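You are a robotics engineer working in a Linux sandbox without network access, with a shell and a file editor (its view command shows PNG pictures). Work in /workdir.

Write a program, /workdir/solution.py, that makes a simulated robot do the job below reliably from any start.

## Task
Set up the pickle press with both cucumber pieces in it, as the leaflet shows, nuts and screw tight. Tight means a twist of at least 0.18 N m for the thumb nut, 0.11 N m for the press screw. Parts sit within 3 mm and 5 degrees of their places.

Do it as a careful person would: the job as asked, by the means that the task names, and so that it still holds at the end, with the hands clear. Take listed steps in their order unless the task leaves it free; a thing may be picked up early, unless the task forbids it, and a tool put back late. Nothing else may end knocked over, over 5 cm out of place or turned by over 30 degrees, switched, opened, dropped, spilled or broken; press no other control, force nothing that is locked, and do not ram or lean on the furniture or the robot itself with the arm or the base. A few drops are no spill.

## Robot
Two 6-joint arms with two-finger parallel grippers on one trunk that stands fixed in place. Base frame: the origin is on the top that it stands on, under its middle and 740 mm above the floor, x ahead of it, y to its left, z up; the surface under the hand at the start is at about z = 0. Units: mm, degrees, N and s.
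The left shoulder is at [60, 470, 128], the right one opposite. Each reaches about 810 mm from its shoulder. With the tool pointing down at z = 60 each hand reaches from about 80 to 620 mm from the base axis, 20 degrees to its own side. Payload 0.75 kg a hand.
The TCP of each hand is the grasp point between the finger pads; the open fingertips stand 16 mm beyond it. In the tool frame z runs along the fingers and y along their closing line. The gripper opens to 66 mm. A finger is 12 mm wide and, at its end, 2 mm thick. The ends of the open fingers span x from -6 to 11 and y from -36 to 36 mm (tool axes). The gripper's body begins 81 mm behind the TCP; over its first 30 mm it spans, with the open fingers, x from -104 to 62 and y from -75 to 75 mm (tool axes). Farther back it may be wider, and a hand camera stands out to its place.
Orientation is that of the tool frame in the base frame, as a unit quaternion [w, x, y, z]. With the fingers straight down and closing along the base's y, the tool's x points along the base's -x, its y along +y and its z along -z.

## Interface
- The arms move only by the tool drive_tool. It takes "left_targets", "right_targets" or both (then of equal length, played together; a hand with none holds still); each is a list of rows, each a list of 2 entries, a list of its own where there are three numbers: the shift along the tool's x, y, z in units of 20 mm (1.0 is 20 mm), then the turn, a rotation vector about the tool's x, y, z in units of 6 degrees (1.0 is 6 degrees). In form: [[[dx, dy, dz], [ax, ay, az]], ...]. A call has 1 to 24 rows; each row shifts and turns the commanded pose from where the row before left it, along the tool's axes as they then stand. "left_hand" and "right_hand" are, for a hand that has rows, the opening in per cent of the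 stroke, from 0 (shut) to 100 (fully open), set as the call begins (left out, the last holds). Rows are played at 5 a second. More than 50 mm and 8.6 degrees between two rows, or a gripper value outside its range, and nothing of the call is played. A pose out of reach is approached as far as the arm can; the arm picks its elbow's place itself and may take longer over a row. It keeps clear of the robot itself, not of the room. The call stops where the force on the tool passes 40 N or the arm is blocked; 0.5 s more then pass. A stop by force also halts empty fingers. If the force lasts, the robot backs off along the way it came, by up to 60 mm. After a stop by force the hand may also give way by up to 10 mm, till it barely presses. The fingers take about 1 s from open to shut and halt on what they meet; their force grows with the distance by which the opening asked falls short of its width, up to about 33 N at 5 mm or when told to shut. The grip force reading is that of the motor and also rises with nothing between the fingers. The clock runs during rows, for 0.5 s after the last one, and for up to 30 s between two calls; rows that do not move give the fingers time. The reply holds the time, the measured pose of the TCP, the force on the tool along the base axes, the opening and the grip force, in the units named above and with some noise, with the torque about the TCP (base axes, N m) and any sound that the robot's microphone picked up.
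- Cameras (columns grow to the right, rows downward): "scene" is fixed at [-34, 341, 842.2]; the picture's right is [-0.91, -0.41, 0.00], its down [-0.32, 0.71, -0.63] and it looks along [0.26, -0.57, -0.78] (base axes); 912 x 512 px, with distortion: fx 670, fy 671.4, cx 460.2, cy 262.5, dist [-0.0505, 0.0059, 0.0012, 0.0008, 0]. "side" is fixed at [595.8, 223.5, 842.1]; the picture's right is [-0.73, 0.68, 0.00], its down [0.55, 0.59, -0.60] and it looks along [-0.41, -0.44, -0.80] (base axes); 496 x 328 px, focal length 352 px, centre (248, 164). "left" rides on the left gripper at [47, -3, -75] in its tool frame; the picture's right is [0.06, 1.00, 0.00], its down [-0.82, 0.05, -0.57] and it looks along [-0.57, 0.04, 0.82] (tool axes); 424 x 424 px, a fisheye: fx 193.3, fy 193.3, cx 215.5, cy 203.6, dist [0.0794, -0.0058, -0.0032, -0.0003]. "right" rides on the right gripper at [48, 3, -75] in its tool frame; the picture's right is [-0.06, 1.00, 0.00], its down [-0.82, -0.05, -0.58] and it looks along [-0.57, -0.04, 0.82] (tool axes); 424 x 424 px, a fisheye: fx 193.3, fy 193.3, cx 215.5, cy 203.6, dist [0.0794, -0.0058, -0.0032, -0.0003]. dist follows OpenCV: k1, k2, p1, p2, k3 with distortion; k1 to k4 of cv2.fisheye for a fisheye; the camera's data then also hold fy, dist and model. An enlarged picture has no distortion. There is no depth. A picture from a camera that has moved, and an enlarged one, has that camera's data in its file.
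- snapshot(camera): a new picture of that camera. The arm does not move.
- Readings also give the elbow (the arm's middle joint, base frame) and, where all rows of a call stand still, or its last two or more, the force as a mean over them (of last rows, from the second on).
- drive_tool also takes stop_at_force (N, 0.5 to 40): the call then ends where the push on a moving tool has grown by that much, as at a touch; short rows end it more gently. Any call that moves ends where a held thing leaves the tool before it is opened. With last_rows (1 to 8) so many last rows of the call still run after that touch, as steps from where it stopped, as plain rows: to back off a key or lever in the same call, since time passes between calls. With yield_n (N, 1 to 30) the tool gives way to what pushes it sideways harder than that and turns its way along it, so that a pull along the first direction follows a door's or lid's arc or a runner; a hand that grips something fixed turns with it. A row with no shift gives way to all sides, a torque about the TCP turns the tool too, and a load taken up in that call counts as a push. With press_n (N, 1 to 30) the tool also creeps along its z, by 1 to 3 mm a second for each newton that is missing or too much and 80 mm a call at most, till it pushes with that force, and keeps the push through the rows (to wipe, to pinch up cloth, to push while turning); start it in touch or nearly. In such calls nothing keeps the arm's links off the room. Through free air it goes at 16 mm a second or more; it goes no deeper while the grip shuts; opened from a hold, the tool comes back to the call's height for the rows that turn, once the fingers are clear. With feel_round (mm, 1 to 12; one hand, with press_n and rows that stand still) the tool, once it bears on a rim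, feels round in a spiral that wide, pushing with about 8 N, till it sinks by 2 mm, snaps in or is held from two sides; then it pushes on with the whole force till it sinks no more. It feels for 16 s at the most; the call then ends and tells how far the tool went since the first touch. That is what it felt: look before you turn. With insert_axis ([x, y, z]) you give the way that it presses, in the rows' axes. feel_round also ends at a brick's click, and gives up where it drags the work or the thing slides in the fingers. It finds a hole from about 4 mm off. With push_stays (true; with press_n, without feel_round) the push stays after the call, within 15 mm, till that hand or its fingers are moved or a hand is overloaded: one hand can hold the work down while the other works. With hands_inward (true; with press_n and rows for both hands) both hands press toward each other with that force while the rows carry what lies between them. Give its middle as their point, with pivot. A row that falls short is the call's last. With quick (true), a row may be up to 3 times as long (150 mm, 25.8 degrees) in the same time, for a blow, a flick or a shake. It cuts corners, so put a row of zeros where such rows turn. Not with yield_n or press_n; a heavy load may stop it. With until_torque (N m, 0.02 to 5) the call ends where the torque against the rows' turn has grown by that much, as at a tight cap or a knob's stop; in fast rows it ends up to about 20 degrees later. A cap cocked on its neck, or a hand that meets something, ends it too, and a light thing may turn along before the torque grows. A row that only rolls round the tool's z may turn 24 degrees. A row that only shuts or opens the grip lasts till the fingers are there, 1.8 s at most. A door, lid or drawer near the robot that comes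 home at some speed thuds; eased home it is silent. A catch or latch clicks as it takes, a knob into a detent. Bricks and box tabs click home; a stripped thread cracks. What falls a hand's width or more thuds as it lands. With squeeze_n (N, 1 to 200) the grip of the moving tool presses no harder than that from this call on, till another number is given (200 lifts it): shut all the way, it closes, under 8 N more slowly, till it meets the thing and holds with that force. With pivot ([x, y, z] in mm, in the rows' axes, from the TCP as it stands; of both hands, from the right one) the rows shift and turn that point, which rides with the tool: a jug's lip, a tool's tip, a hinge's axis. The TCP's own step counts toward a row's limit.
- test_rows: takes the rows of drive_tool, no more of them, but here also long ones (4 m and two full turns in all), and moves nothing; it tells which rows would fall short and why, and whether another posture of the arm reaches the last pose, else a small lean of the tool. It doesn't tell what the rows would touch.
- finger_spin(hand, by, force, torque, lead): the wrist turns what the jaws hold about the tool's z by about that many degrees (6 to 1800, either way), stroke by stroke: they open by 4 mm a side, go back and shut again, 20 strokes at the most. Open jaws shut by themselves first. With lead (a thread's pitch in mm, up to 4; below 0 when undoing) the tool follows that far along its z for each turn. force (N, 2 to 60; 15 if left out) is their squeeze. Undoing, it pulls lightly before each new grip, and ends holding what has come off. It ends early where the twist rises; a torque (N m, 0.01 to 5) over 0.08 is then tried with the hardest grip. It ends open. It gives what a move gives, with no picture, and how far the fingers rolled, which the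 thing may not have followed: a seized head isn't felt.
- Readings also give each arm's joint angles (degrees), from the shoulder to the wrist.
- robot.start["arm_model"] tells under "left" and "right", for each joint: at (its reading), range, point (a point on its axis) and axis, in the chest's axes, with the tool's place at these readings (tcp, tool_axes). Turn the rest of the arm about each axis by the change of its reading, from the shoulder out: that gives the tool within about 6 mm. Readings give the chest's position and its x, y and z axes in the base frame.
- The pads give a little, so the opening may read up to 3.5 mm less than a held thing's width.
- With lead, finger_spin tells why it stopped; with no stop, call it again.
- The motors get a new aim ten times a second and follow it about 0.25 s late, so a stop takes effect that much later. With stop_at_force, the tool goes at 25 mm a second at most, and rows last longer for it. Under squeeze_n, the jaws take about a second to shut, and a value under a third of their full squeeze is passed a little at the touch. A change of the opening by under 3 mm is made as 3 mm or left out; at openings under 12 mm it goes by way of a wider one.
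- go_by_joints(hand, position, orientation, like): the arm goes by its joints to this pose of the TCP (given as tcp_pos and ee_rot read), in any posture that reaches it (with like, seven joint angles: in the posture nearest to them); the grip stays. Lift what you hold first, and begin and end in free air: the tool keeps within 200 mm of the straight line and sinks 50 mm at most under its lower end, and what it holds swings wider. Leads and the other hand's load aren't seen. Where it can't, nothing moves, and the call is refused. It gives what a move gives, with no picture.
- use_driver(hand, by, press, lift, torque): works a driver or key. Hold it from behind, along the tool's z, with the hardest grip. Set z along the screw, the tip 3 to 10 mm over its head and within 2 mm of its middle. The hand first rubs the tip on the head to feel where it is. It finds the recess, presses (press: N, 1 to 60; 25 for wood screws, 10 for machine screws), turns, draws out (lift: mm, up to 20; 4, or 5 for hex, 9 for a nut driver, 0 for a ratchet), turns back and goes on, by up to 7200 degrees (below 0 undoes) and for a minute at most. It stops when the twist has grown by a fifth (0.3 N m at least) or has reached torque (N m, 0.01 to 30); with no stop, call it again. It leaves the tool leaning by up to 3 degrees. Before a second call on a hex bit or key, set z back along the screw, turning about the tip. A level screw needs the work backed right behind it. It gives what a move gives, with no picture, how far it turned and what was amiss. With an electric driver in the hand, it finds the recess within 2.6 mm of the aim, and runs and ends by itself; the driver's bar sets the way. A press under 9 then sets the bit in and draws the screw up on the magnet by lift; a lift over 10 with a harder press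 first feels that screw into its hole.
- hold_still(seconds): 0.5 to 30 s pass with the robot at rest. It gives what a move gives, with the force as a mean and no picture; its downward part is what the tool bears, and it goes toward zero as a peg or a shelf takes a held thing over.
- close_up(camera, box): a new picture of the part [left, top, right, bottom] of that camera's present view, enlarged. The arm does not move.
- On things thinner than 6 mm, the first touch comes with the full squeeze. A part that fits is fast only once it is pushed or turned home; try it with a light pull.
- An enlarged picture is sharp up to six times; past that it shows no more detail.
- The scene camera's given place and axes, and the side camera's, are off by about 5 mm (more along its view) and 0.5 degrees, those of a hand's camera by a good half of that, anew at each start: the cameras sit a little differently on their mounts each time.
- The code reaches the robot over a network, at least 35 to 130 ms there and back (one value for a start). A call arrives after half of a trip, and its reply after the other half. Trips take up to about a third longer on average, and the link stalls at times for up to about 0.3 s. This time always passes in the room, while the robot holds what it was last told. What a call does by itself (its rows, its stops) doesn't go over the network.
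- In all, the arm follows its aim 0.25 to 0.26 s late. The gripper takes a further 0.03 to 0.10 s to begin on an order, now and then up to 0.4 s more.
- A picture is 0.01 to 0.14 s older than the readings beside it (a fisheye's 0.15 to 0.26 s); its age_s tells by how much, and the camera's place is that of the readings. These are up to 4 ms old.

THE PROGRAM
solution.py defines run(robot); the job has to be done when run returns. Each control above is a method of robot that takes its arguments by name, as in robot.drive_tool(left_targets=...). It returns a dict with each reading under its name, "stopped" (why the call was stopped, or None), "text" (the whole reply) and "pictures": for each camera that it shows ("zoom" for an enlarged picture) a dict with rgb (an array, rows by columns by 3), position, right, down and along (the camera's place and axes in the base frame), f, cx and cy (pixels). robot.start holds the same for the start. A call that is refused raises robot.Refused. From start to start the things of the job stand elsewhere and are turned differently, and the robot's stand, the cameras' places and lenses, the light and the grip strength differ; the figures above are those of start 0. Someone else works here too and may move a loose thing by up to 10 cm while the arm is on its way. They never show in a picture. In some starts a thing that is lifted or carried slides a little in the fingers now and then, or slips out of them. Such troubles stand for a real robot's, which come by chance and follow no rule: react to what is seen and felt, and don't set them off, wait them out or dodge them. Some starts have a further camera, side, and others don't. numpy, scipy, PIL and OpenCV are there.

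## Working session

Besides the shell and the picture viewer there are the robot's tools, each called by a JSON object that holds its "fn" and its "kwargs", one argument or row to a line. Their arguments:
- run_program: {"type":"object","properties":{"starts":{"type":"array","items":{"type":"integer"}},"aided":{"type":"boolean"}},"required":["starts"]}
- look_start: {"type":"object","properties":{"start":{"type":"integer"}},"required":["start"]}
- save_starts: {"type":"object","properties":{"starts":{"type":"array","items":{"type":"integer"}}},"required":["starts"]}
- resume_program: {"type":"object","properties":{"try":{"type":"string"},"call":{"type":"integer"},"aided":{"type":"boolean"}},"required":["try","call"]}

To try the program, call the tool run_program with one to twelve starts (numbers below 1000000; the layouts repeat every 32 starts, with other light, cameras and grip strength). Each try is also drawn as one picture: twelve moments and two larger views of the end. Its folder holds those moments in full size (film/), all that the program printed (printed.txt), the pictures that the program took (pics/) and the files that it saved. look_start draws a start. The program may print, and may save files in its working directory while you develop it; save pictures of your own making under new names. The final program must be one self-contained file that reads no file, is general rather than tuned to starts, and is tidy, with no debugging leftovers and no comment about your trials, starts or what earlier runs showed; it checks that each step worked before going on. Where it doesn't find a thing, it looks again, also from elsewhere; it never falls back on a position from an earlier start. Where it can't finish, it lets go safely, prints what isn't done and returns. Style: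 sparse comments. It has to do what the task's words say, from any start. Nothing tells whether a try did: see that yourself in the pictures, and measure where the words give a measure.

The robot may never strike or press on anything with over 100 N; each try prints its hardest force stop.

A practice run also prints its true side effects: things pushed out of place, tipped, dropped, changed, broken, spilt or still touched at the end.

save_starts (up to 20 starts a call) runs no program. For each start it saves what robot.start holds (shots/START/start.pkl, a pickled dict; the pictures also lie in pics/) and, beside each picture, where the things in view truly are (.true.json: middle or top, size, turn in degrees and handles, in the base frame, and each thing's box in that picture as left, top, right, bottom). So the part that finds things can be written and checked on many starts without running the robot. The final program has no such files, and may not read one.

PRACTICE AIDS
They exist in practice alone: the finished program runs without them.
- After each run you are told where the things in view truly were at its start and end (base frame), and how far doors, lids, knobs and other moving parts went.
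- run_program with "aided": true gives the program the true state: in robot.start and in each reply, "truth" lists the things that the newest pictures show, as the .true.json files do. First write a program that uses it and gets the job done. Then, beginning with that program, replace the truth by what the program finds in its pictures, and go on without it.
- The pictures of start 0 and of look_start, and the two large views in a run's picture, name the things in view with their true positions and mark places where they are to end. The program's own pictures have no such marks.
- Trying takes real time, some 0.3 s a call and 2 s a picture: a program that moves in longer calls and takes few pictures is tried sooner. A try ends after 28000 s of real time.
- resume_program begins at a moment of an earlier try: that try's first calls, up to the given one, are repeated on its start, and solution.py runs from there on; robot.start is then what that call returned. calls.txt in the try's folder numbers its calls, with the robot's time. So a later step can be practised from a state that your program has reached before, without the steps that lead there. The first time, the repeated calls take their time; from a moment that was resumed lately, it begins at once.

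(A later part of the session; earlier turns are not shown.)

```bash
cd /workdir && cat src/10_geom.py src/20_parts.py src/30_fit.py
```

```text
"""Assembles the pickle press: dish, cucumbers, lid, yoke, thumb nuts, press screw.

Poses are 4 x 4 matrices in the base frame; lengths are in mm, angles in degrees.
"""
import itertools
from collections import namedtuple
from functools import lru_cache

import cv2
import numpy as np
from scipy.spatial.transform import Rotation

norm = np.linalg.norm


class Failed(Exception):
    """A step cannot be carried on."""


class Retry(Exception):
    """The part is not where it was thought to be; its step begins again."""


# ---------------------------------------------------------------- geometry

def vec(*v):
    return np.array(v, float)


def unit(v):
    return v / (norm(v, axis=-1, keepdims=True) + 1e-12)


def pose(p=(0, 0, 0), R=None):
    T = np.eye(4)
    T[:3, 3] = p
    if R is not None:
        T[:3, :3] = R
    return T


def shift(x=0, y=0, z=0):
    return pose((x, y, z))


def turn(x=0, y=0, z=0):
    return pose(R=cv2.Rodrigues(np.radians(vec(x, y, z)))[0])


def inv(T):
    return pose(-T[:3, :3].T @ T[:3, 3], T[:3, :3].T)


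def apply(T, P):
    return np.asarray(P, float) @ T[:3, :3].T + T[:3, 3]


def rotvec(R):
    return np.degrees(Rotation.from_matrix(R[:3, :3]).as_rotvec())


def nudge(T, twist):
    """T moved by twist[:3] and turned about its own origin by twist[3:], both in base axes."""
    return pose(T[:3, 3] + twist[:3], (turn(*twist[3:]) @ T)[:3, :3])


def between(A, B):
    """The twist that nudges A onto B."""
    return np.r_[B[:3, 3] - A[:3, 3], rotvec(B[:3, :3] @ A[:3, :3].T)]


def blend(A, B, share):
    return nudge(A, between(A, B) * share)


def angle(a, b):
    return np.degrees(np.arctan2(norm(np.cross(a, b)), np.dot(a, b)))


def heading(v):
    return np.degrees(np.arctan2(v[1], v[0]))


def tilt(T):
    return angle(T[:3, 2], (0, 0, 1))


def flat(x, y, z, yaw):
    return shift(x, y, z) @ turn(z=yaw)


def apart(A, B):
    return norm(A[:2, 3] - B[:2, 3])


def halves(T):
    return [T, T @ turn(z=180)]


def nearest(poses, T):
    return min(poses, key=lambda P: norm(between(P, T)))


def around(p, reach):
    return p[0] - reach, p[0] + reach, p[1] - reach, p[1] + reach


DOWN = turn(y=180)

# ---------------------------------------------------------------- arm kinematics

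UPPER, CRANK, FORE, HAND = 300.0, 60.0, 300.0, 199.7
Q_LOW = vec(-170, -100, 25, -120, 10, -168)
Q_HIGH = vec(170, 67, 172, 120, 122, 168)


def chain(shoulder, q):
    """Tool pose, and the axis of each joint with a point on it."""
    A = pose(shoulder) @ turn(z=q[0])
    E = A @ turn(y=q[1]) @ shift(CRANK, 0, UPPER) @ turn(y=q[2])
    W = E @ shift(z=FORE) @ turn(z=q[3]) @ turn(y=q[4])
    T = W @ turn(z=q[5]) @ shift(z=HAND)
    axes = np.array([A[:3, 2], A[:3, 1], A[:3, 1], E[:3, 2], W[:3, 1], W[:3, 2]])
    points = np.array([shoulder, shoulder, E[:3, 3], W[:3, 3], W[:3, 3], W[:3, 3]])
    return T, axes, points


def twists(shoulder, q):
    """The tool's twist for a degree of each joint."""
    T, axes, points = chain(shoulder, q)
    return np.hstack([np.radians(np.cross(axes, T[:3, 3] - points)), axes]).T


def joints(shoulder, T):
    """Joint angles for a tool pose, elbow up; out of reach the elbow comes out straight."""
    w = T[:3, 3] - HAND * T[:3, 2] - shoulder
    r, upper, crank = norm(w[:2]), np.hypot(UPPER, CRANK), np.arctan2(CRANK, UPPER)
    bend = np.arccos(np.clip((w @ w - upper ** 2 - FORE ** 2) / (2 * upper * FORE), -1, 1))
    lean = np.arctan2(r, w[2]) - np.arctan2(FORE * np.sin(bend), upper + FORE * np.cos(bend))
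    q = np.degrees([np.arctan2(w[1], w[0]), lean - crank, bend + crank])
    M = (turn(z=q[0]) @ turn(y=q[1] + q[2]))[:3, :3].T @ T[:3, :3]
    wrist = np.arctan2(M[1, 2], M[0, 2]), np.arccos(np.clip(M[2, 2], -1, 1)), np.arctan2(M[2, 1], -M[2, 0])
    return np.r_[q, np.degrees(wrist)]


class Rig:
    """How an arm and its camera truly lie: joint offsets (6), sag (2) and camera mount (6)."""

    SIGMA = vec(1.5, 1.0, 1.5, 4.0, 2.5, 3.0, 0.8, 0.8, 3.0, 3.0, 3.0, 0.5, 0.5, 0.5)

    def __init__(self, shoulder, mount):
        self.shoulder, self.mount = shoulder, mount
        self.x, self.mean, self.sigma = np.zeros(14), np.zeros(14), self.SIGMA.copy()

    def levers(self, q):
        _, _, points = chain(self.shoulder, q)
        return norm(points[3, :2] - points[1, :2]) / 400 - 1, norm(points[3, :2] - points[2, :2]) / 300 - 1

    def offsets(self, q):
        d = self.x[:6].copy()
        d[1:3] += self.x[6:8] * self.levers(q)
        return d

    def tool(self, q):
        return chain(self.shoulder, q + self.offsets(q))[0]

    def solve(self, T):
        q = joints(self.shoulder, T)
        return q - self.offsets(q)

    def eye(self):
        """The camera in the tool frame; its mount error turns about the TCP."""
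        return pose(self.x[8:11]) @ turn(*self.x[11:]) @ self.mount

    def jacobian(self, q):
        """The camera's twist for each of the 14 figures."""
        T, axes, points = chain(self.shoulder, q + self.offsets(q))
        c, R = (T @ self.eye())[:3, 3], T[:3, :3].T
        J = np.hstack([np.radians(np.cross(axes, c - points)), axes])
        sag = J[1:3] * vec(*self.levers(q))[:, None]
        return np.vstack([J, sag, np.hstack([R, 0 * R]), np.hstack([np.radians(np.cross(R, c - T[:3, 3])), R])]).T


# ---------------------------------------------------------------- cameras

def camera_pose(picture):
    u, _, vt = np.linalg.svd(np.stack([picture["right"], picture["down"], picture["along"]], 1))
    return pose(picture["position"], u @ vt)


def sample(image, uv):
    grid = uv.reshape(len(uv), -1, 2).astype(np.float32)
    out = cv2.remap(image, grid[..., 0], grid[..., 1], cv2.INTER_LINEAR, borderMode=cv2.BORDER_REPLICATE)
    return out.reshape(uv.shape[:-1] + image.shape[2:])


class View:
    """One picture and where it was taken from."""

    def __init__(self, picture, rig=None, q=None, width=0.0, gain=None):
        self.f = vec(picture["f"], picture.get("fy", picture["f"]))
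        self.c = vec(picture["cx"], picture["cy"]) - 0.5
        self.model, self.k = picture.get("model"), picture.get("dist")
        self.rig, self.q, self.width, self.read = rig, q, width, camera_pose(picture)
        self.slack, self.colours = np.zeros(6), None
        rgb = np.asarray(picture["rgb"], np.float32)
        self.gain = self._white(rgb) if gain is None else gain
        self.rgb = rgb * self.gain
        self.size = vec(rgb.shape[1], rgb.shape[0])
        self.place()
        self.mask = self.finger_mask()

    @staticmethod
    def _white(rgb):
        px = rgb[::3, ::3].reshape(-1, 3)
        top = px.max(1)
        grey = px[(top > 70) & (top < 235) & (np.ptp(px, axis=1) < 0.22 * top)]
        if len(grey) < 200:
            return np.ones(3, np.float32)
        return np.median(grey.mean(1, keepdims=True) / grey, axis=0).astype(np.float32)

    def place(self):
        self.T = nudge(self.rig.tool(self.q) @ self.rig.eye() if self.rig else self.read, self.slack)
        self.origin = self.T[:3, 3]
        self.tool = self.T @ inv(self.rig.eye()) if self.rig else None

    def project(self, P):
        x, y, z = np.moveaxis((np.asarray(P, float) - self.origin) @ self.T[:3, :3], -1, 0)
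        k = self.k
        if self.model == "fisheye":
            r = np.hypot(x, y) + 1e-9
            t = np.arctan2(r, z)
            s = np.minimum(t * t, 2.0)
            g = t * (1 + s * (k[0] + s * (k[1] + s * (k[2] + s * k[3])))) / r
            u, v = x * g, y * g
        else:
            z = np.maximum(z, 1e-3)
            u, v = x / z, y / z
            if k is not None:
                s = np.minimum(u * u + v * v, 2.0)
                g = 1 + s * (k[0] + s * (k[1] + s * k[4]))
                u, v = (u * g + 2 * k[2] * u * v + k[3] * (s + 2 * u * u),
                        v * g + 2 * k[3] * u * v + k[2] * (s + 2 * v * v))
        return np.stack([u, v], -1) * self.f + self.c

    def inside(self, uv, margin=2):
        ok = ((uv > margin) & (uv < self.size - 1 - margin)).all(-1)
        if self.model == "fisheye":
            ok &= norm(uv - self.c, axis=-1) < 1.19 * self.f[0] - margin
        return ok

    def finger_mask(self, grow=3):
        """True where the fingers or the gripper's rail fill the picture."""
        mask = np.zeros(self.rgb.shape[:2], np.uint8)
        if self.rig:
            for piece in gripper_pieces(self.width):
                uv = np.clip(self.project(apply(self.tool, piece)), -2e4, 2e4)
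                cv2.fillConvexPoly(mask, cv2.convexHull(np.round(uv).astype(np.int32)), 1)
            size = 2 * int(grow * max(1, self.f[0] / 300)) + 1
            mask = cv2.dilate(mask, np.ones((size, size), np.uint8))
        return mask


# ---------------------------------------------------------------- the parts

BASE_TOP, SEAT_Z, SEAT_TOP, SHOULDER_Z, STUD_TOP, POST_X = 20.0, 22.0, 28.0, 92.0, 124.0, 90.0
DISH_L, DISH_W, DISH_H, DISH_WALL, DISH_FLOOR = 130.0, 85.0, 50.0, 3.0, 4.0
CUCUMBER_R, LID_H, YOKE_H, NUT_H, STAND_H = 15.0, 30.0, 16.0, 16.0, 22.0
KNOB_HALF, LOBES, SCREW_TIP = 9.0, 1.4, -51.0
NUT_START, NUT_END, SCREW_START, SCREW_END = 115.0, 108.0, 154.0, 137.0

# Solids are upright prisms: length, width, corner radius, bottom, top, x of the middle, wall.
SOLIDS = {
    "frame": [(224, 130, 2, 0, BASE_TOP, 0, 0), (147, 102, 12, BASE_TOP, SEAT_TOP, 0, 6)]
    + [(16, 16, 8, BASE_TOP, SHOULDER_Z, x, 0) for x in (-POST_X, POST_X)]
    + [(8, 8, 4, SHOULDER_Z, STUD_TOP, x, 0) for x in (-POST_X, POST_X)],
    "dish": [(DISH_L, DISH_W, 10, 0, DISH_H, 0, DISH_WALL), (DISH_L, DISH_W, 10, 0, DISH_FLOOR, 0, 0)],
    "cucumber": [(30, 30, 15, -50, 50, 0, 0)],
    "lid": [(118, 73, 8, 0, 8, 0, 0), (28, 28, 14, 8, LID_H, 0, 0)],
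    "yoke": [(216, 34, 1, 0, YOKE_H, 0, 0)],
    "nut": [(28, 28, 14, 0, NUT_H, 0, 0)],
    "screw": [(42, 42, 21, -KNOB_HALF, KNOB_HALF, 0, 0), (12, 12, 6, SCREW_TIP, -KNOB_HALF, 0, 0)],
    "stand": [(48, 48, 1, 0, STAND_H, 0, 0)],
    "board": [(100, 112, 1, 0, 9, 0, 0)],
    "cartridge": [(54, 54, 27, 0, 75, 0, 0)],
}


def prism_distance(P, solid):
    length, width, r, bottom, top, x, wall = solid
    a, b = np.abs(P[..., 0] - x) - length / 2 + r, np.abs(P[..., 1]) - width / 2 + r
    side = np.hypot(np.maximum(a, 0), np.maximum(b, 0)) + np.minimum(np.maximum(a, b), 0) - r
    if wall:
        side = np.abs(side + wall / 2) - wall / 2
    up = np.maximum(bottom - P[..., 2], P[..., 2] - top)
    return np.hypot(np.maximum(side, 0), np.maximum(up, 0)) + np.minimum(np.maximum(side, up), 0)


@lru_cache(maxsize=None)
def rim_points(length, width, r, step=4.0):
    """Points round a rounded rectangle, with their outward normals."""
    points, normals = [], []
    for k in range(4):
        a, b = (length / 2, width / 2) if k % 2 == 0 else (width / 2, length / 2)
        n, m = int(2 * (b - r) / step), (int(np.clip(r / 2, 4, 7)) if r > 2.5 else 0)
        arc = (np.arange(m) + 0.5) * np.pi / 2 / max(m, 1)
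        out = np.column_stack([np.cos(arc), np.sin(arc), 0 * arc])
        side = np.column_stack([np.full(n, a), ((np.arange(n) + 0.5) / max(n, 1) * 2 - 1) * (b - r), np.zeros(n)])
        R = turn(z=90 * k)
        points.append(apply(R, np.vstack([side, vec(a - r, b - r, 0) + r * out])))
        normals.append(apply(R, np.vstack([np.tile(vec(1, 0, 0), (n, 1)), out])))
    return np.vstack(points), np.vstack(normals)


# An edge is (points, tangents, outward directions, look); the look says what changes across it.

def loop(length, width, r, z, look, x=0.0):
    P, N = rim_points(length, width, r)
    return P + (x, 0, z), np.cross((0, 0, 1), N), N, look


def ring(r, z, look, x=0.0):
    return loop(2 * r, 2 * r, r, z, look, x)


def outline(eye, length, width, r, bottom, top, look):
    P, T, N, _ = loop(length, width, r, 0, look)
    near = ((eye - P) * N).sum(1) > 0
    if eye[2] < bottom:
        near = ~near
    P[:, 2] = np.where(near, bottom, top)
    return P, T, N, look


def end_arc(eye, r, z, outward, look):
    """The half of an end face's rim that is part of the outline."""
    P, T, N, _ = ring(r, z, look)
    keep = (unit(eye - P) * N).sum(1) * np.sign((z - eye[2]) * outward) > 0.12
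    return P[keep], T[keep], unit(N[keep] + (0, 0, outward)), look


def knob_rims(eye, outward):
    """At a grazing angle the knob's end face may look pale, and then its near rim shows."""
    slope = (eye[2] * outward - 8) / norm(eye[:2])
    P, T, N, look = ring(20.2, 8.3 * outward, "band")
    near = ((unit(eye - P) * N).sum(1) > 0.12) & (-0.45 < slope < (0.25 if outward > 0 else 0.05))
    rims = [(P[near], T[near], 0 * N[near] + (0, 0, outward), look)]
    return rims if -0.45 < slope < 0.05 else rims + [end_arc(eye, 20.6, 7.6 * outward, outward, "red")]


def flanks(eye, r, bottom, top, look, x=0.0):
    d = eye[:2] - (x, 0)
    z = np.linspace(bottom, top, max(3, int((top - bottom) / 3)) if norm(d) > 1.3 * r else 0)
    a = np.arctan2(d[1], d[0]) + np.arccos(min(1, r / (norm(d) + 1e-9))) * np.repeat([1, -1], len(z))
    N = np.column_stack([np.cos(a), np.sin(a), 0 * a])
    return r * N + np.column_stack([0 * a + x, 0 * a, np.tile(z, 2)]), np.tile(vec(0, 0, 1), (len(a), 1)), N, look


def edges_of(kind, eye):
    if kind == "frame":
        studs = [e for x in (-POST_X, POST_X)
                 for e in (flanks(eye, 4, SHOULDER_Z + 3, STUD_TOP - 2, "steel", x), ring(3, STUD_TOP, "steel", x))]
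        return [outline(eye, 224, 130, 1, 0, BASE_TOP, "wood")] + studs
    if kind == "dish":
        return [loop(DISH_L - 2.4, DISH_W - 2.4, 8.8, DISH_H - 0.8, "bead")]
    if kind == "cucumber":
        return [flanks(eye, 14.7, -48, 48, "green")] + [
            end_arc(eye, 14.7, 49.8 * s, s, "green") for s in (-1, 1)]
    if kind == "lid":
        return [outline(eye, 117.2, 72.2, 8, 0, 8, "wood"), ring(10.5, LID_H, "disc")]
    if kind == "yoke":
        return [outline(eye, 215.6, 33.6, 1, 0, YOKE_H, "wood"), ring(6.5, YOKE_H, "hole"), ring(12, YOKE_H, "insert")] + [
            ring(4.6, YOKE_H, "hole", x) for x in (-POST_X, POST_X)]
    if kind == "nut":
        return [ring(13.85, NUT_H, "brass"), ring(4.37, NUT_H, "bore")]
    if kind == "screw":
        return [flanks(eye, 5.8, SCREW_TIP + 9, -12, "steel"), end_arc(eye, 3.8, SCREW_TIP + 0.7, -1, "tip"),
                flanks(eye, 21.2, -5, 5, "red")] + knob_rims(eye, -1) + knob_rims(eye, 1)
    if kind == "stand":
        return [outline(eye, 48, 48, 1, 0, STAND_H, "wood"), ring(6.2, STAND_H, "hole")]
    if kind == "cartridge":
        return [ring(27, 75, "disc")]
    return [outline(eye, 100, 112, 1, 0, 8, "brass")]


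# Weights of red, green and blue that give a value which rises outward across the edge.
LOOKS = {
    "wood": (-1, 0, 1), "hole": (1, 0, 0), "bore": (0.5, 0.5, -0.7), "disc": (1, 0, -1), "insert": (0, -0.6, 1),
    "green": (1, -1, 0), "red": (-1, 1, 0), "brass": (-0.5, -0.5, 1), "dark": (0.4, 0.3, 0.3), "bead": (1, 0, -0.6),
    "band": (0, 1, 0),
}

RESTING = vec(30, 30, 0.3, 0.15, 0.15, 20)


class Thing:
    def __init__(self, kind, T, sigma=RESTING, solids=None):
        self.kind, self.T, self.sigma, self.solids = kind, T, sigma, solids or SOLIDS[kind]
        self.axes = np.eye(3)  # of sigma, which says how far a fit may move the thing
        self.score, self.support, self.seen = 0.0, 0.0, 0

    @property
    def p(self):
        return self.T[:3, 3]

    def distance(self, P):
        Q = apply(inv(self.T), P)
        return np.min([prism_distance(Q, s) for s in self.solids], axis=0)

    def edges(self, origin):
        return edges_of(self.kind, apply(inv(self.T), origin))

    def skin(self):
        """Points on the surface, in the thing's own frame."""
        return np.vstack([rim_points(length, width, r, 14)[0][::1 + (r > 2.5)] + (x, 0, z)
                          for length, width, r, bottom, top, x, _ in self.solids
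                          for z in np.linspace(bottom, top, 2 + int((top - bottom) / 25))])


# The finger's cross-section along the tool's z: z, x from, x to, y from, y to (y from the pad).
FINGER = np.array([(16, -1, 9.5, 0, 2), (-35, -22, 19, 6, 21), (-48, -27, 29, 8, 25), (-60, -31, 27, 9, 25),
                   (-72, -22, 23, 10, 25)], float)


def finger_points(width, side, low=-72.0, high=16.0, step=6.0):
    z = np.linspace(low, high, int((high - low) / step) + 1)
    x0, x1, y0, y1 = (np.interp(z, FINGER[::-1, 0], FINGER[::-1, k]) for k in (1, 2, 3, 4))
    return np.vstack([np.column_stack([x0 + (x1 - x0) * a, side * (width / 2 + y), z])
                      for a in np.linspace(0, 1, 4) for y in (y0, y1)])


def gripper_pieces(width):
    rail = np.array([(x, y, z) for x, z in ((-22, -66), (22, -74)) for y in (-75, -30, 0, 30, 75)], float)
    return [finger_points(width, s, *span) for s in (-1, 1) for span in ((-35, 16), (-72, -36))] + [rail]


# The rest of the hand as balls (x, y, z, radius): rail, the two cameras, motor and wrist.
BODY = np.array([(0, y, -99, 23) for y in (-56, -28, 0, 28, 56)] + [(48, 0, -82, 17), (30, 0, -105, 20)]
                + [(x, y, -116, 22) for x in (-84, -50) for y in (-5, 5)] + [(0, 0, z, 38) for z in (-130, -165, -200)], float)


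@lru_cache(maxsize=64)
def hand_balls(width):
    fingers = np.vstack([finger_points(width, s, step=9.0) for s in (-1, 1)])
    return np.vstack([np.column_stack([fingers, np.zeros(len(fingers))]), BODY])


class Fingers(Thing):
    """The open fingers, whose outline shows where the camera sits on the hand."""

    def __init__(self, view):
        super().__init__("fingers", view.tool, vec(4, 4, 4, 1e-3, 1e-3, 1e-3), [(1, 1, 0, 0, 1, 0, 0)])
        self.width = view.width

    def edges(self, origin):
        lines = (((8.5, 0.2, 16), (0, 0.2, 16), (0, -1, 0.5)), ((-1.4, 0.45, 14), (-17, 5.3, -24), (-1, -1, 0)),
                 ((9.8, 2.5, 14), (16.6, 15.1, -20), (1, 1, 0)))
        out = []
        for side, (a, b, n) in itertools.product((-1, 1), lines):
            mirror = vec(1, side, 1)
            P = (np.linspace(a, b, 14) + (0, self.width / 2, 0)) * mirror
            out.append((P, np.tile(unit(P[1] - P[0]), (14, 1)), np.tile(unit(vec(*n)) * mirror, (14, 1)), "dark"))
        return out


# ---------------------------------------------------------------- fitting outlines to pictures

def hidden(P, origin, thing, others):
    """Which points lie behind something, seen from origin."""
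    d = origin - P
    steps = np.minimum(np.geomspace(2.5, 160, 26)[None, :], norm(d, axis=1)[:, None])
    Q = P[:, None] + unit(d)[:, None] * steps[..., None]
    out = thing.distance(Q).min(1) < -1.0
    for other in others:
        if other is not thing and other.distance(P).min() < 160:
            out |= other.distance(Q).min(1) < 0.5
    return out


def strength(profile, look, step, width):
    """How much the colours along each search line look like the wanted edge, place by place."""
    lag = int(round((1 if look in ("steel", "tip", "bead", "dark", "hole") else 1.5) / step))
    rise = np.roll(profile, -lag, 1) - np.roll(profile, lag, 1)
    rise /= np.clip(profile.mean((1, 2), keepdims=True) / 120, 0.5, 1)
    if look in ("steel", "tip"):
        return norm(rise, axis=2) * 0.6
    rise = rise @ np.float32(LOOKS[look])
    if look == "bead":
        half, at = np.round(np.maximum(width, 2) / 2 / step).astype(int)[:, None], np.arange(rise.shape[1])
        inner, outer = (np.take_along_axis(rise, (at + s * half) % len(at), 1) for s in (-1, 1))
        return 1.5 * np.sqrt(np.maximum(-inner, 0) * np.maximum(outer, 0))
    return rise


def match_edges(view, thing, reach, others):
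    """Finds the thing's edges within reach (mm) of where its pose puts them."""
    mask = view.mask * (thing.kind != "fingers")
    groups = [g for g in thing.edges(view.origin) if len(g[0]) and (g[3] != "tip" or reach < 3.1)]
    if not groups:
        return None
    local, tangent, outward = (np.vstack([g[k] for g in groups]) for k in range(3))
    group = np.concatenate([np.full(len(g[0]), k) for k, g in enumerate(groups)])
    P, R = apply(thing.T, local), thing.T[:3, :3]
    uv = view.project(P)
    keep = view.inside(uv)
    if keep.any():
        keep[keep] = (sample(mask, uv[keep][:, None])[:, 0] == 0) & ~hidden(P[keep], view.origin, thing, others)
    if keep.sum() < 4:
        return None
    local, P, uv, group = local[keep], P[keep], uv[keep], group[keep]
    along = (view.project(P + 0.1 * tangent[keep] @ R.T) - uv) * 10
    normal = unit(along[:, ::-1] * (1, -1))
    normal *= np.sign(((view.project(P + 0.1 * outward[keep] @ R.T) - uv) * normal).sum(1))[:, None]
    across = unit(np.cross(P - view.origin, tangent[keep] @ R.T))
    scale = norm(view.project(P + 0.1 * across) - uv, axis=1) * 10
    span = float(np.clip(reach * np.median(scale), 1.5, 70))
    step = 0.5 if span < 10 else 1.0
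    pad = 3 + (1.6 * scale.max() if thing.kind == "dish" else 0)
    s = np.arange(-int((span + pad) / step), int((span + pad) / step) + 1) * step
    lines = uv[:, None] + s[None, :, None] * normal[:, None]
    profile = sum(sample(view.rgb, lines + k * unit(along)[:, None]) for k in (-1, 0, 1)) / 3
    score = np.zeros(lines.shape[:2], np.float32)
    for k, g in enumerate(groups):
        if (group == k).any():
            score[group == k] = strength(profile[group == k], g[3], step, 3 * scale[group == k])
    peak = (score >= np.roll(score, 1, 1)) & (score > np.roll(score, -1, 1)) & (np.abs(s) <= span)
    peak &= view.inside(lines) & (sample(mask, lines) == 0)
    best = np.clip((score * peak * (1 - 0.5 * (s / span) ** 2)).argmax(1), 1, len(s) - 2)
    a, b, c = (score[np.arange(len(best)), best + k] for k in (-1, 0, 1))
    offset = s[best] + step * np.clip((a - c) / (2 * (a - 2 * b + c) - 1e-6), -0.5, 0.5)
    found = (b > 11) & peak[np.arange(len(best)), best]
    lobed = np.array([g[3] == "red" for g in groups])[group]
    noise, near = np.hypot(0.9, scale * np.where(lobed, LOBES, 0.3)), np.hypot(1, scale * np.where(lobed, LOBES, 0.8))
    return dict(view=view, thing=thing, local=local, target=uv + offset[:, None] * normal, normal=normal,
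                found=found, scale=scale, span=span, noise=noise, near=near, group=group)


def misses(m):
    return ((m["view"].project(apply(m["thing"].T, m["local"])) - m["target"]) * m["normal"]).sum(1)


def fit(views, things, reaches, others=(), slack=None, calibrate=False):
    """Moves the things (and, if asked, the cameras) until their edges lie on those of the pictures."""
    rigs = list({id(v.rig): v.rig for v in views if v.rig}.values()) if calibrate else []
    loose = list(views) if slack is not None else []
    at, size = {}, 0
    for item in list(things) + loose + rigs:
        at[id(item)] = slice(size, size + (14 if isinstance(item, Rig) else 6))
        size = at[id(item)].stop
    begin = [t.T for t in things]
    sigma = np.concatenate([t.sigma for t in things] + [slack if v.rig else vec(5, 5, 5, 0.5, 0.5, 0.5) for v in loose]
                           + [r.sigma for r in rigs])
    axes = np.eye(size)
    for t in things:
        axes[at[id(t)], at[id(t)]] = np.kron(np.eye(2), t.axes)
    prior = axes @ np.diag(sigma ** -2.0) @ axes.T
    for reach in reaches:
        matches = [match_edges(v, t, reach, others) for v in views for t in things]
        matches = [m for m in matches if m]
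        for narrow in (2, 3.5, 5):
            drift = np.concatenate([between(T, t.T) for T, t in zip(begin, things)] + [v.slack for v in loose]
                                   + [r.x - r.mean for r in rigs])
            H, g = prior.copy(), prior @ drift
            by_rig = {id(v): v.rig.jacobian(v.q) for v in views if v.rig and calibrate}
            for m in matches:
                view, thing = m["view"], m["thing"]
                P = apply(thing.T, m["local"])
                uv, r = view.project(P), misses(m)
                pull = np.column_stack([((view.project(P + 0.05 * e) - uv) * m["normal"]).sum(1) * 20 for e in np.eye(3)])
                J = np.zeros((len(P), size))
                J[:, at[id(thing)]] = np.hstack([pull, np.radians(np.cross(P - thing.p, pull))])
                by_view = -np.hstack([pull, np.radians(np.cross(P - view.origin, pull))])
                if loose:
                    J[:, at[id(view)]] = by_view
                if id(view) in by_rig:
                    J[:, at[id(view.rig)]] = by_view @ by_rig[id(view)]
                w = m["found"] / (1 + (r / np.maximum(m["span"] / narrow, 0.6 * m["noise"])) ** 2) ** 2 / m["noise"] ** 2
                H += J.T @ (J * w[:, None])
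                g += J.T @ (w * r)
            move = -np.linalg.solve(H, g)
            for t in things:
                t.T = nudge(t.T, move[at[id(t)]])
            for r in rigs:
                r.x = r.x + move[at[id(r)]]
            for v in loose:
                v.slack = v.slack + move[at[id(v)]]
            for v in views:
                v.place()
    spread = np.sqrt(np.diag(np.linalg.inv(H)))
    for t in things:
        good = [m["found"] & (np.abs(misses(m)) < m["near"]) for m in matches if m["thing"] is t]
        t.seen = int(sum(g.sum() for g in good))
        t.support = t.seen / max(1, sum(len(g) for g in good))
        t.spread = spread[at[id(t)]]
    return matches
```

```bash
cd /workdir && cat src/40_find.py src/50_arm.py
```

```text
# ---------------------------------------------------------------- finding things

TABLE = (-60, 620, -620, 440)

# colour, height at which it shows, length, width, corner radius, turn after which it looks the same
PATTERNS = {
    "frame": ("wood", 16, 226, 132, 2, 180), "yoke": ("wood", 12, 216, 36, 1, 180), "lid": ("wood", 6, 118, 74, 8, 180),
    "stand": ("wood", 15, 51, 51, 1, 90), "board": ("straw", 6, 100, 112, 1, 180), "nut": ("brass", 11, 28, 28, 14, 0),
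    "cucumber": ("green", 15, 98, 30, 4, 180), "screw": ("red", 21, 25, 41, 5, 180), "cartridge": ("blue", 75, 54, 54, 27, 0),
    "dish": ("bead", DISH_H - 1.5, DISH_L - 3, DISH_W - 3, 8.5, 180),
}


def colour_maps(view):
    """How much each pixel looks like each material, and which pixels show the table's things at all."""
    if view.colours is None:
        hue, sat, val = cv2.split(cv2.cvtColor(view.rgb / 255, cv2.COLOR_RGB2HSV))
        hue = (hue + 60) % 360 - 60

        def over(v, level, soft):
            return np.clip((v - level) / soft + 0.5, 0, 1)

        def shade(low, high, saturation):
            return over(hue, low, 4) * over(-hue, -high, 4) * over(sat, saturation, 0.1) * over(val, 0.2, 0.1)

        size = 2 * int(max(2, view.f[0] / 80)) + 1
        red, blue = view.rgb[..., 0], view.rgb[..., 2]
        dark, cool = (cv2.morphologyEx(v, cv2.MORPH_BLACKHAT, np.ones((size, size))) for v in (red, red - blue))
        bead = over(dark, 14, 12) * over(cool, 8, 6) * over(blue - red, 0, 10)
        view.colours = dict(
            wood=shade(16, 40, 0.2), brass=shade(39, 60, 0.55), green=shade(72, 140, 0.22), red=shade(-18, 12, 0.35),
            straw=shade(41, 64, 0.22), blue=shade(190, 220, 0.42), bead=cv2.dilate(bead, np.ones((2, 2))),
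            clear=((view.mask == 0) & ((val > 0.24) | (sat > 0.35))).astype(np.float32))
    return view.colours


def plan_view(views, colour, cells):
    """The share of a colour at these points, over all the views, and where any view sees them."""
    total = weight = np.zeros(cells.shape[:2], np.float32)
    for view in views:
        uv, maps, ray = view.project(cells), colour_maps(view), view.origin - cells
        steep = np.clip(unit(ray)[..., 2] - 0.45, 0, 1)
        w = view.inside(uv) * sample(maps["clear"], uv) * steep * view.f[0] / norm(ray, axis=-1)
        total, weight = total + w * sample(maps[colour], uv), weight + w
    return np.float32(total / (weight + 1e-6)), np.float32(weight > 0.01)


def candidates(kind, views, others, area, floor, count):
    """The likeliest places of a thing that lies on this floor: (score, x, y, yaw)."""
    colour, height, length, width, r, period = PATTERNS[kind]
    cell = 2.5 if kind == "dish" else np.clip(length / 30, 2.5, 5)
    x, y = np.meshgrid(np.arange(area[0], area[1], cell), np.arange(area[2], area[3], cell), indexing="ij")
    cells = np.dstack([x, y, np.full_like(x, floor + height)])
    share, seen = plan_view(views, colour, cells)
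    for other in others:
        if other.kind in PATTERNS and other.kind != "dish" and floor < 1 and other.p[2] < 30:
            level = cells * (1, 1, 0) + (0, 0, other.p[2] + (other.kind not in ("cucumber", "screw")))
            if other.kind != "board" or kind == "nut":
                seen *= other.distance(level) > 1
    half = int((np.hypot(length, width) / 2 + 14) / cell)
    grid = np.dstack([*np.mgrid[-half:half + 1, -half:half + 1] * cell, np.zeros((2 * half + 1,) * 2)])
    best, turned = np.full_like(share, -1), np.zeros_like(share)
    for yaw in np.arange(0, period or 1, 5 if length > 100 else 9):
        d = prism_distance(apply(turn(z=-yaw), grid), (length, width, r, -999, 999, 0, 0))
        inner, outer = (np.abs(d) < 2.2, np.abs(np.abs(d) - 9) < 3) if kind == "dish" else (d < -1, np.abs(d - 8) < 4)
        (a, na), (b, nb) = ([cv2.filter2D(m, -1, np.float32(k / k.sum()), borderType=cv2.BORDER_CONSTANT)
                             for m in (share * seen, seen)] for k in (inner, outer))
        score = a / np.maximum(na, 0.7) - b / np.maximum(nb, 0.3)
        turned[score > best] = yaw
        best = np.maximum(best, score)
    out = []
    while len(out) < count and best.max() > 0.15:
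        i = np.unravel_index(best.argmax(), best.shape)
        out.append((best[i], x[i], y[i], turned[i]))
        best[np.hypot(x - x[i], y - y[i]) < max(0.7 * min(length, width), 0.3 * length)] = -1
    return out


def lying(kind, x, y, floor, yaw):
    """The ways in which a thing may lie whose colour shows at this place."""
    if kind == "cucumber":
        ways = [(flat(x, y, floor + CUCUMBER_R + 1, yaw) @ turn(y=90), vec(30, 30, 3, 4, 4, 20))]
    elif kind == "screw":
        ways = [(flat(x, y, floor + 21, yaw + flip) @ turn(y=-lean), vec(30, 30, 1, 1.5, 1.5, 20))
                for flip in (0, 180) for lean in (90, 68)] + [(shift(x, y, floor + KNOB_HALF) @ turn(x=180), RESTING)]
    else:
        ways = [(flat(x, y, floor, yaw), RESTING)]
    return [Thing(kind, T, sigma) for T, sigma in ways]


def best_views(views, thing, count):
    def worth(view):
        uv = view.project(thing.p + np.mgrid[-1:2, -1:2, 0:1].reshape(3, -1).T * min(PATTERNS[thing.kind][2:4]) / 2)
        shown = view.inside(uv) * (sample(view.mask, uv[:, None])[:, 0] == 0)
        return shown.mean() * view.f[0] / norm(view.origin - thing.p) * unit(view.origin - thing.p)[2]
    return sorted(views, key=worth, reverse=True)[:count]


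def find(kind, views, others=(), area=TABLE, floor=0.0, count=4):
    """Things of this kind whose outlines fit the views, the most convincing first."""
    found = []
    for score, x, y, yaw in candidates(kind, views, others, area, floor, count):
        ways = lying(kind, x, y, floor, yaw)
        for thing in ways:
            fit(best_views(views, thing, 4), [thing], (8, 4, 2), others)
        thing = max(ways, key=lambda t: t.support)
        thing.score = score
        if thing.support > 0.35 and thing.seen >= 12 and norm(thing.p[:2] - (x, y)) < 20:
            found.append(thing)
    return sorted(found, key=lambda t: -t.score * t.support)


# ---------------------------------------------------------------- the room

class Room:
    """What is known to stand round the robot."""

    def __init__(self):
        self.parts, self.frame = [], None
        self.fixtures = [Thing("trunk", pose(), solids=[(104, 104, 52, 0, 70, 0, 0), (64, 64, 32, 0, 900, 0, 0)])] + [
            Thing("mount", shift(60, y, 0), solids=[(216, 212, 85, 0, 93, 0, 0), (140, 140, 70, 0, 160, 0, 0),
                                                    (110, 90, 5, 0, 80, -110, 0)]) for y in (-470, 470)]

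    def all(self, kind):
        return [t for t in self.parts if t.kind == kind]

    def without(self, *things):
        return [t for t in self.parts if t not in things]

    def edge(self):
        """The room is known to be free only a little beyond the parts and the right arm's mount."""
        return min([t.p[1] for t in self.parts] + [-470]) - 92

    def gaps(self, balls, skip=()):
        """For each obstacle, how far each set of balls keeps from it; the last is the leaflet's possible place."""
        P, r = balls[..., :3], balls[..., 3]
        x, y, z = np.moveaxis(P, -1, 0)
        gaps = [t.distance(P) for t in self.without(*skip) + self.fixtures]
        gaps.append(y - self.edge())
        fx, fy = self.frame.p[:2] if self.frame else (np.inf, 0)
        gaps.append(np.maximum.reduce([(fx + 88 - x) * 0.89 + z * 0.45, np.abs(y - fy) - 300, z - 270]))
        return np.minimum((np.array(gaps) - r).min(-1), 1e3)


# ---------------------------------------------------------------- moving an arm

STILL = [[0, 0, 0], [0, 0, 0]]
OPEN = 66.0
# By how much a joint's aim has to lead it, going backward and forward; its growth with reach; how far it may vary.
LAG = np.array([(-0.17, -2.22, -0.6, 0, -0.2, 0), (0.14, -0.2, 0.15, 0, -0.2, 0)])
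LAG_REACH = np.array([(0, -2.1, 0, 0, 0, 0), (0, -1.1, 0, 0, 0, 0)])
LAG_RANGE = vec(0.25, 0.7, 0.8, 0.3, 0.6, 0.2)
WRIST = np.arange(6) > 2  # these joints stick and slip by coarse steps
ROUGH, FAIR, FINE = vec(2, 2, 3, 2, 2, 2), vec(0.8, 0.8, 1.5, 1, 1, 1), vec(0.4, 0.4, 1.5, 1, 1, 2)


class Arm:
    """One arm. Its joints lag behind their aim by friction and sag, which are learned as it goes."""

    def __init__(self, robot, name, room):
        self.robot, self.name, self.room = robot, name, room
        self.side = 1 if name == "left" else -1
        self.shoulder = vec(60, 470 * self.side, 128)
        self.held = self.grasp = self.gain = None
        self.read(robot.start)
        self.rig = Rig(self.shoulder, inv(chain(self.shoulder, self.q)[0]) @ camera_pose(robot.start["pictures"][name]))
        self.aim, self.aim_known = self.q.copy(), False
        self.lag, self.way, self.failures = LAG.copy(), np.zeros(6), []

    def read(self, reply):
        self.reply, self.width = reply, float(reply[self.name + "_gripper_width"])
        self.force, self.twist = vec(*reply[self.name + "_force"]), reply[self.name + "_ft_torque"][2]
        q = np.delete(reply[self.name + "_joint angles"], 2) * vec(-self.side, 1, 1, -self.side, 1, -self.side)
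        tcp = pose(reply[self.name + "_tcp_pos"], Rotation.from_quat(np.roll(reply[self.name + "_ee_rot"], -1)).as_matrix())
        J = twists(self.shoulder, q)
        self.q = q + np.linalg.solve(J.T @ J + np.eye(6), J.T @ between(chain(self.shoulder, q)[0], tcp))
        if self.held:
            self.held.T = self.T @ inv(self.grasp)

    @property
    def T(self):
        return self.rig.tool(self.q)

    def reaches(self, T, margin=0.0):
        q = self.rig.solve(T)
        return bool(np.all((q > Q_LOW + margin) & (q < Q_HIGH - margin))) and self.elbow_room(q) > 0

    def elbow_room(self, q):
        """How far the top of the upper arm, which swings back for near poses, keeps from the room's edge."""
        return self.shoulder[1] + UPPER * np.sin(np.radians(q[1])) * np.sin(np.radians(q[0])) - 32 - self.room.edge()

    def balls(self, q, load):
        """The hand with its load and the forearm, as balls."""
        T, _, points = chain(self.shoulder, q + self.rig.offsets(q))
        centres = np.vstack([apply(T, load[:, :3]), np.linspace(points[3], points[2], 5)[1:]])
        return np.column_stack([centres, np.r_[load[:, 3], 28, 28, 28, 35]])

    def load(self, width):
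        if not self.held:
            return hand_balls(width)
        skin = apply(inv(self.grasp), self.held.skin())
        return np.vstack([hand_balls(width), np.column_stack([skin, np.zeros(len(skin))])])

    def drive(self, rows, opening=None, **options):
        """Tells whether all the rows were played."""
        if opening is not None:
            options[self.name + "_hand"] = float(np.clip(100 * opening / OPEN, 0, 100))
        for first in range(0, len(rows), 24):
            self.read(self.robot.drive_tool(**{self.name + "_targets": rows[first:first + 24]}, **options))
            if self.reply["stopped"] or "out of reach" in self.reply["text"]:
                self.forget_aim()
                return False
        return True

    def lags(self, q):
        return self.lag + LAG_REACH * self.rig.levers(q)[0]

    def forget_aim(self):
        self.aim, self.aim_known, self.way = self.q + self.lags(self.q).mean(0), False, np.zeros(6)

    def regain_aim(self):
        """In free air: gives the arm an absolute aim again."""
        if not self.aim_known:
            aim = self.q + self.lags(self.q).mean(0)
            T = chain(self.shoulder, aim)[0]
            try:
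                reply = self.robot.go_by_joints(
                    hand=self.name, position=T[:3, 3].tolist(), like=list(self.reply[self.name + "_joint angles"]),
                    orientation=np.roll(Rotation.from_matrix(T[:3, :3]).as_quat(), 1).tolist())
            except self.robot.Refused:
                return
            self.aim, self.aim_known = aim, True
            self.read(reply)

    def rows_along(self, aims, pace):
        """Rows that take the aim through these joint angles, at no more than pace mm a row."""
        dense = [self.aim]
        for q in aims:
            dense += list(np.linspace(dense[-1], q, 2 + int(np.abs(q - dense[-1]).max() / 3))[1:])
        poses = [chain(self.shoulder, q)[0] for q in dense]
        steps = np.array([between(A, B) for A, B in zip(poses, poses[1:])])
        cost = np.max([norm(steps[:, :3], axis=1) / pace, norm(steps[:, 3:], axis=1) / 7.5,
                       np.abs(np.diff(dense, axis=0)).max(1) / 9], axis=0)
        total = np.r_[0, np.cumsum(cost + 1e-9)]
        rows, A = [], poses[0]
        for s in np.linspace(0, total[-1], 2 + int(total[-1]))[1:]:
            B = chain(self.shoulder, np.array([np.interp(s, total, column) for column in np.transpose(dense)]))[0]
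            step, A = inv(A) @ B, B
            rows.append([(step[:3, 3] / 20).tolist(), (rotvec(step) / 6).tolist()])
        self.aim = dense[-1]
        return rows

    def leading_rows(self, legs, pace):
        """Rows that take the joints through the legs' angles; also which joints they use, and where these end."""
        at, used, rows = self.q.copy(), WRIST.copy(), []
        for leg in legs:
            aims = []
            for q in leg:
                moves = np.abs(q - at) > 0.02
                self.way[moves], at[moves] = np.sign(q - at)[moves], q[moves]
                used |= moves
                aims.append(np.where(used, at + np.choose(self.way > 0, self.lags(at)), self.aim))
            rows += self.rows_along(aims, pace) + [STILL]
        return rows, used, at

    def resting_rows(self, T):
        """Rows that aim at the middle of the friction, so that the arm stays at T without creeping."""
        q = self.rig.solve(T)
        self.way = np.zeros(6)
        return self.rows_along([q + self.lags(q).mean(0)], 20)

    def rolling_rows(self, by):
        count = 1 + int(abs(by) / 23.5)
        self.aim = self.aim + vec(0, 0, 0, 0, 0, by)
        return [[[0, 0, 0], [0, 0, by / count / 6]]] * count

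    def play(self, legs, pace=40, still=2, learn=True, **options):
        rows, used, at = self.leading_rows(legs, pace)
        if not self.drive(rows + [STILL] * (still - 1), **options):
            return False
        if learn and self.aim_known:
            share = np.where(WRIST, 0.25, 0.8 * used * np.array([self.way < 0, self.way > 0]))
            self.lag = np.clip(self.lag + share * (at - self.q), LAG - LAG_RANGE, LAG + LAG_RANGE)
        return True

    def line(self, A, B):
        steps = 1 + int(max(norm(between(A, B)[:3]) / 8, norm(between(A, B)[3:]) / 4))
        return [self.rig.solve(self.within_reach(blend(A, B, s))) for s in np.linspace(0, 1, steps + 1)[1:]]

    def within_reach(self, T, bend=Q_LOW[2]):
        """T, moved toward the shoulder or away from it as far as the arm needs."""
        inward = np.r_[unit((self.shoulder - T[:3, 3] + HAND * T[:3, 2])[:2]), 0]
        for _ in range(200):
            q = self.rig.solve(T)
            if q[2] > bend and self.elbow_room(q) > 0:
                break
            T = shift(*inward * (1.5 if q[2] <= bend else -3)) @ T
        return T

    def leaning(self, T):
        """T, leaned about the TCP as far as the arm needs to reach it with ease."""
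        axis = np.cross(unit((T[:3, 3] - self.shoulder) * (1, 1, 0)), (0, 0, 1))
        poses = [nudge(T, np.r_[0, 0, 0, axis * lean]) for lean in sorted(range(-30, 31, 3), key=abs)]
        return next((P for P in poses if self.reaches(P, 8)), self.within_reach(T))

    def go(self, *poses, **options):
        return self.play([self.line(A, B) for A, B in zip((self.T,) + poses, poses)], **options)

    def miss(self, T, tip):
        """The twist that is lacking to T, and the twist that each joint gives, both at a point of the tool."""
        J, lever = twists(self.shoulder, self.q), self.T[:3, :3] @ tip
        J[:3] += np.radians(np.cross(J[3:].T, lever)).T
        return between(self.T @ pose(tip), T @ pose(tip)), J

    def settle(self, T, tolerance, rounds=6, tip=vec(0, 0, 16)):
        """Small moves, each by those joints that promise the least error, until the tool is at T."""
        for left in range(rounds, -1, -1):
            error, J = self.miss(T, tip)
            error, J, options = error / tolerance, J / tolerance[:, None], []
            if np.abs(error).max() < 1 or not left:
                return bool(np.abs(error).max() < 1)
            for use in itertools.product((0, 1), repeat=6):
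                K = J * use
                dq = np.linalg.solve(K.T @ K + 1e-3 * np.eye(6), K.T @ error)
                jitter = np.where(WRIST, 0.15, 0.04 + 0.08 * np.ptp(LAG, axis=0) * (dq * self.way < 0))
                options.append((norm(error - K @ dq) ** 2 + norm(K * jitter) ** 2, dq))
            if not self.play([[self.q + min(options[1:], key=lambda o: o[0])[1]]]):
                return False

    def dip(self, T, tip):
        """The leg of a short move of a point of the tool to its place in T, with the wrist held still."""
        error, J = self.miss(T, tip)
        step = np.r_[np.linalg.solve(J[:3, :3], error[:3]), 0, 0, 0]
        return [self.q + step * share for share in (0.5, 1)]

    def sink(self, T, tip=vec(0, 0, 16), near=2.5):
        """Goes down to T, pushing harder while it stays short; tells whether it got there."""
        for more in (0, 3, 7):
            if -self.miss(T, tip)[0][2] < near or not self.play([self.dip(shift(z=-more) @ T, tip)], pace=5, learn=False):
                break
        return -self.miss(T, tip)[0][2] < near

    def rolled(self, T):
        """T, turned about its z to where the last joint stands now."""
        return T @ turn(z=self.q[5] - self.rig.solve(T)[5])

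    def route(self, T, width):
        """The lowest way up, over and down to T that keeps clear of everything."""
        here, load, best = self.T, self.load(width), None
        for z in np.arange(min(max(here[2, 3], T[2, 3]), 260), 345, 20):
            A, B = (self.within_reach(shift(z=max(0, z - P[2, 3])) @ P, Q_LOW[2] + 10) for P in (here, T))
            a, b = self.rig.solve(A), self.rig.solve(B)
            over = list(np.linspace(a, b, 2 + int(np.abs(b - a).max() / 3)))[1:]
            legs = [self.line(here, A)] * int(apart(here, A) + A[2, 3] - here[2, 3] > 3) + [over]
            legs += [self.line(B, T)] * int(norm(between(B, T)) > 0.01)
            path = [self.q] + [q for leg in legs for q in leg]
            balls = np.array([self.balls(q, load) for q in path])
            gaps = np.vstack([self.room.gaps(balls, [self.held]), (balls[..., 2] - balls[..., 3]).min(1)])
            need = np.minimum(24, np.minimum(gaps[:, 0], gaps[:, -1]) - 3)
            lack = max((need - gaps.min(1)).max(), 10 * np.max(path[1:] - Q_HIGH), -5 - min(map(self.elbow_room, path)))
            if best is None or lack < best[0] - 1:
                best = lack, legs
            if lack <= 0:
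                break
        return best[1]

    def travel(self, T, opening=None, still=2):
        """Goes to T through free air, more slowly after a stop; it ends early where it loses its load."""
        width = self.width
        for pace in (32 if self.held else 45, 20, 12):
            self.regain_aim()
            if self.play(self.route(T, max(self.width, opening or 0)), pace, still, opening=opening):
                return
            if self.held and self.width < width / 2:
                return
            self.lift(30, pace=15, learn=False)
        raise Failed(f"the {self.name} arm is held up on its way")

    def lift(self, height, **options):
        return self.go(shift(z=height) @ self.T, **options)

    def fingers(self, opening, **options):
        self.drive([STILL] * 2, opening, **options)

    def look(self):
        view = View(self.robot.snapshot(camera=self.name)["pictures"][self.name], self.rig, self.q, self.width)
        self.gain = view.gain
        return view

    def magnify(self, view, points):
        """An enlarged picture of that part of the view which holds the points."""
        uv = np.clip(view.project(points), 0, view.size - 1)
        half = np.clip(np.ptp(uv, axis=0).max() / 2 + 8, 36, 150)
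        middle = np.clip((uv.min(0) + uv.max(0)) / 2, half, view.size - 1 - half)
        reply = self.robot.close_up(camera=self.name, box=[int(v) for v in np.r_[middle - half, middle + half]])
        return View(reply["pictures"]["zoom"], self.rig, self.q, self.width, self.gain)

    def vantage(self, point, distance, yaw=0.0, sway=0.0):
        """A clear pose with the point in the open part of the picture; the tool leans if it has to."""
        outward, load = heading(point - self.shoulder), self.load(OPEN)
        for lean, extra, more in itertools.product(sorted(range(-35, 50, 7), key=abs), (0, 40), (0, 30, -30)):
            R = turn(z=outward) @ turn(y=-lean) @ turn(x=sway) @ turn(z=yaw + more) @ DOWN
            T = pose(point) @ R @ shift(-35, 0, -distance - extra)
            if self.reaches(T, 8) and self.room.gaps(self.balls(self.rig.solve(T), load), [self.held]).min() > 15:
                return T
        return None
```

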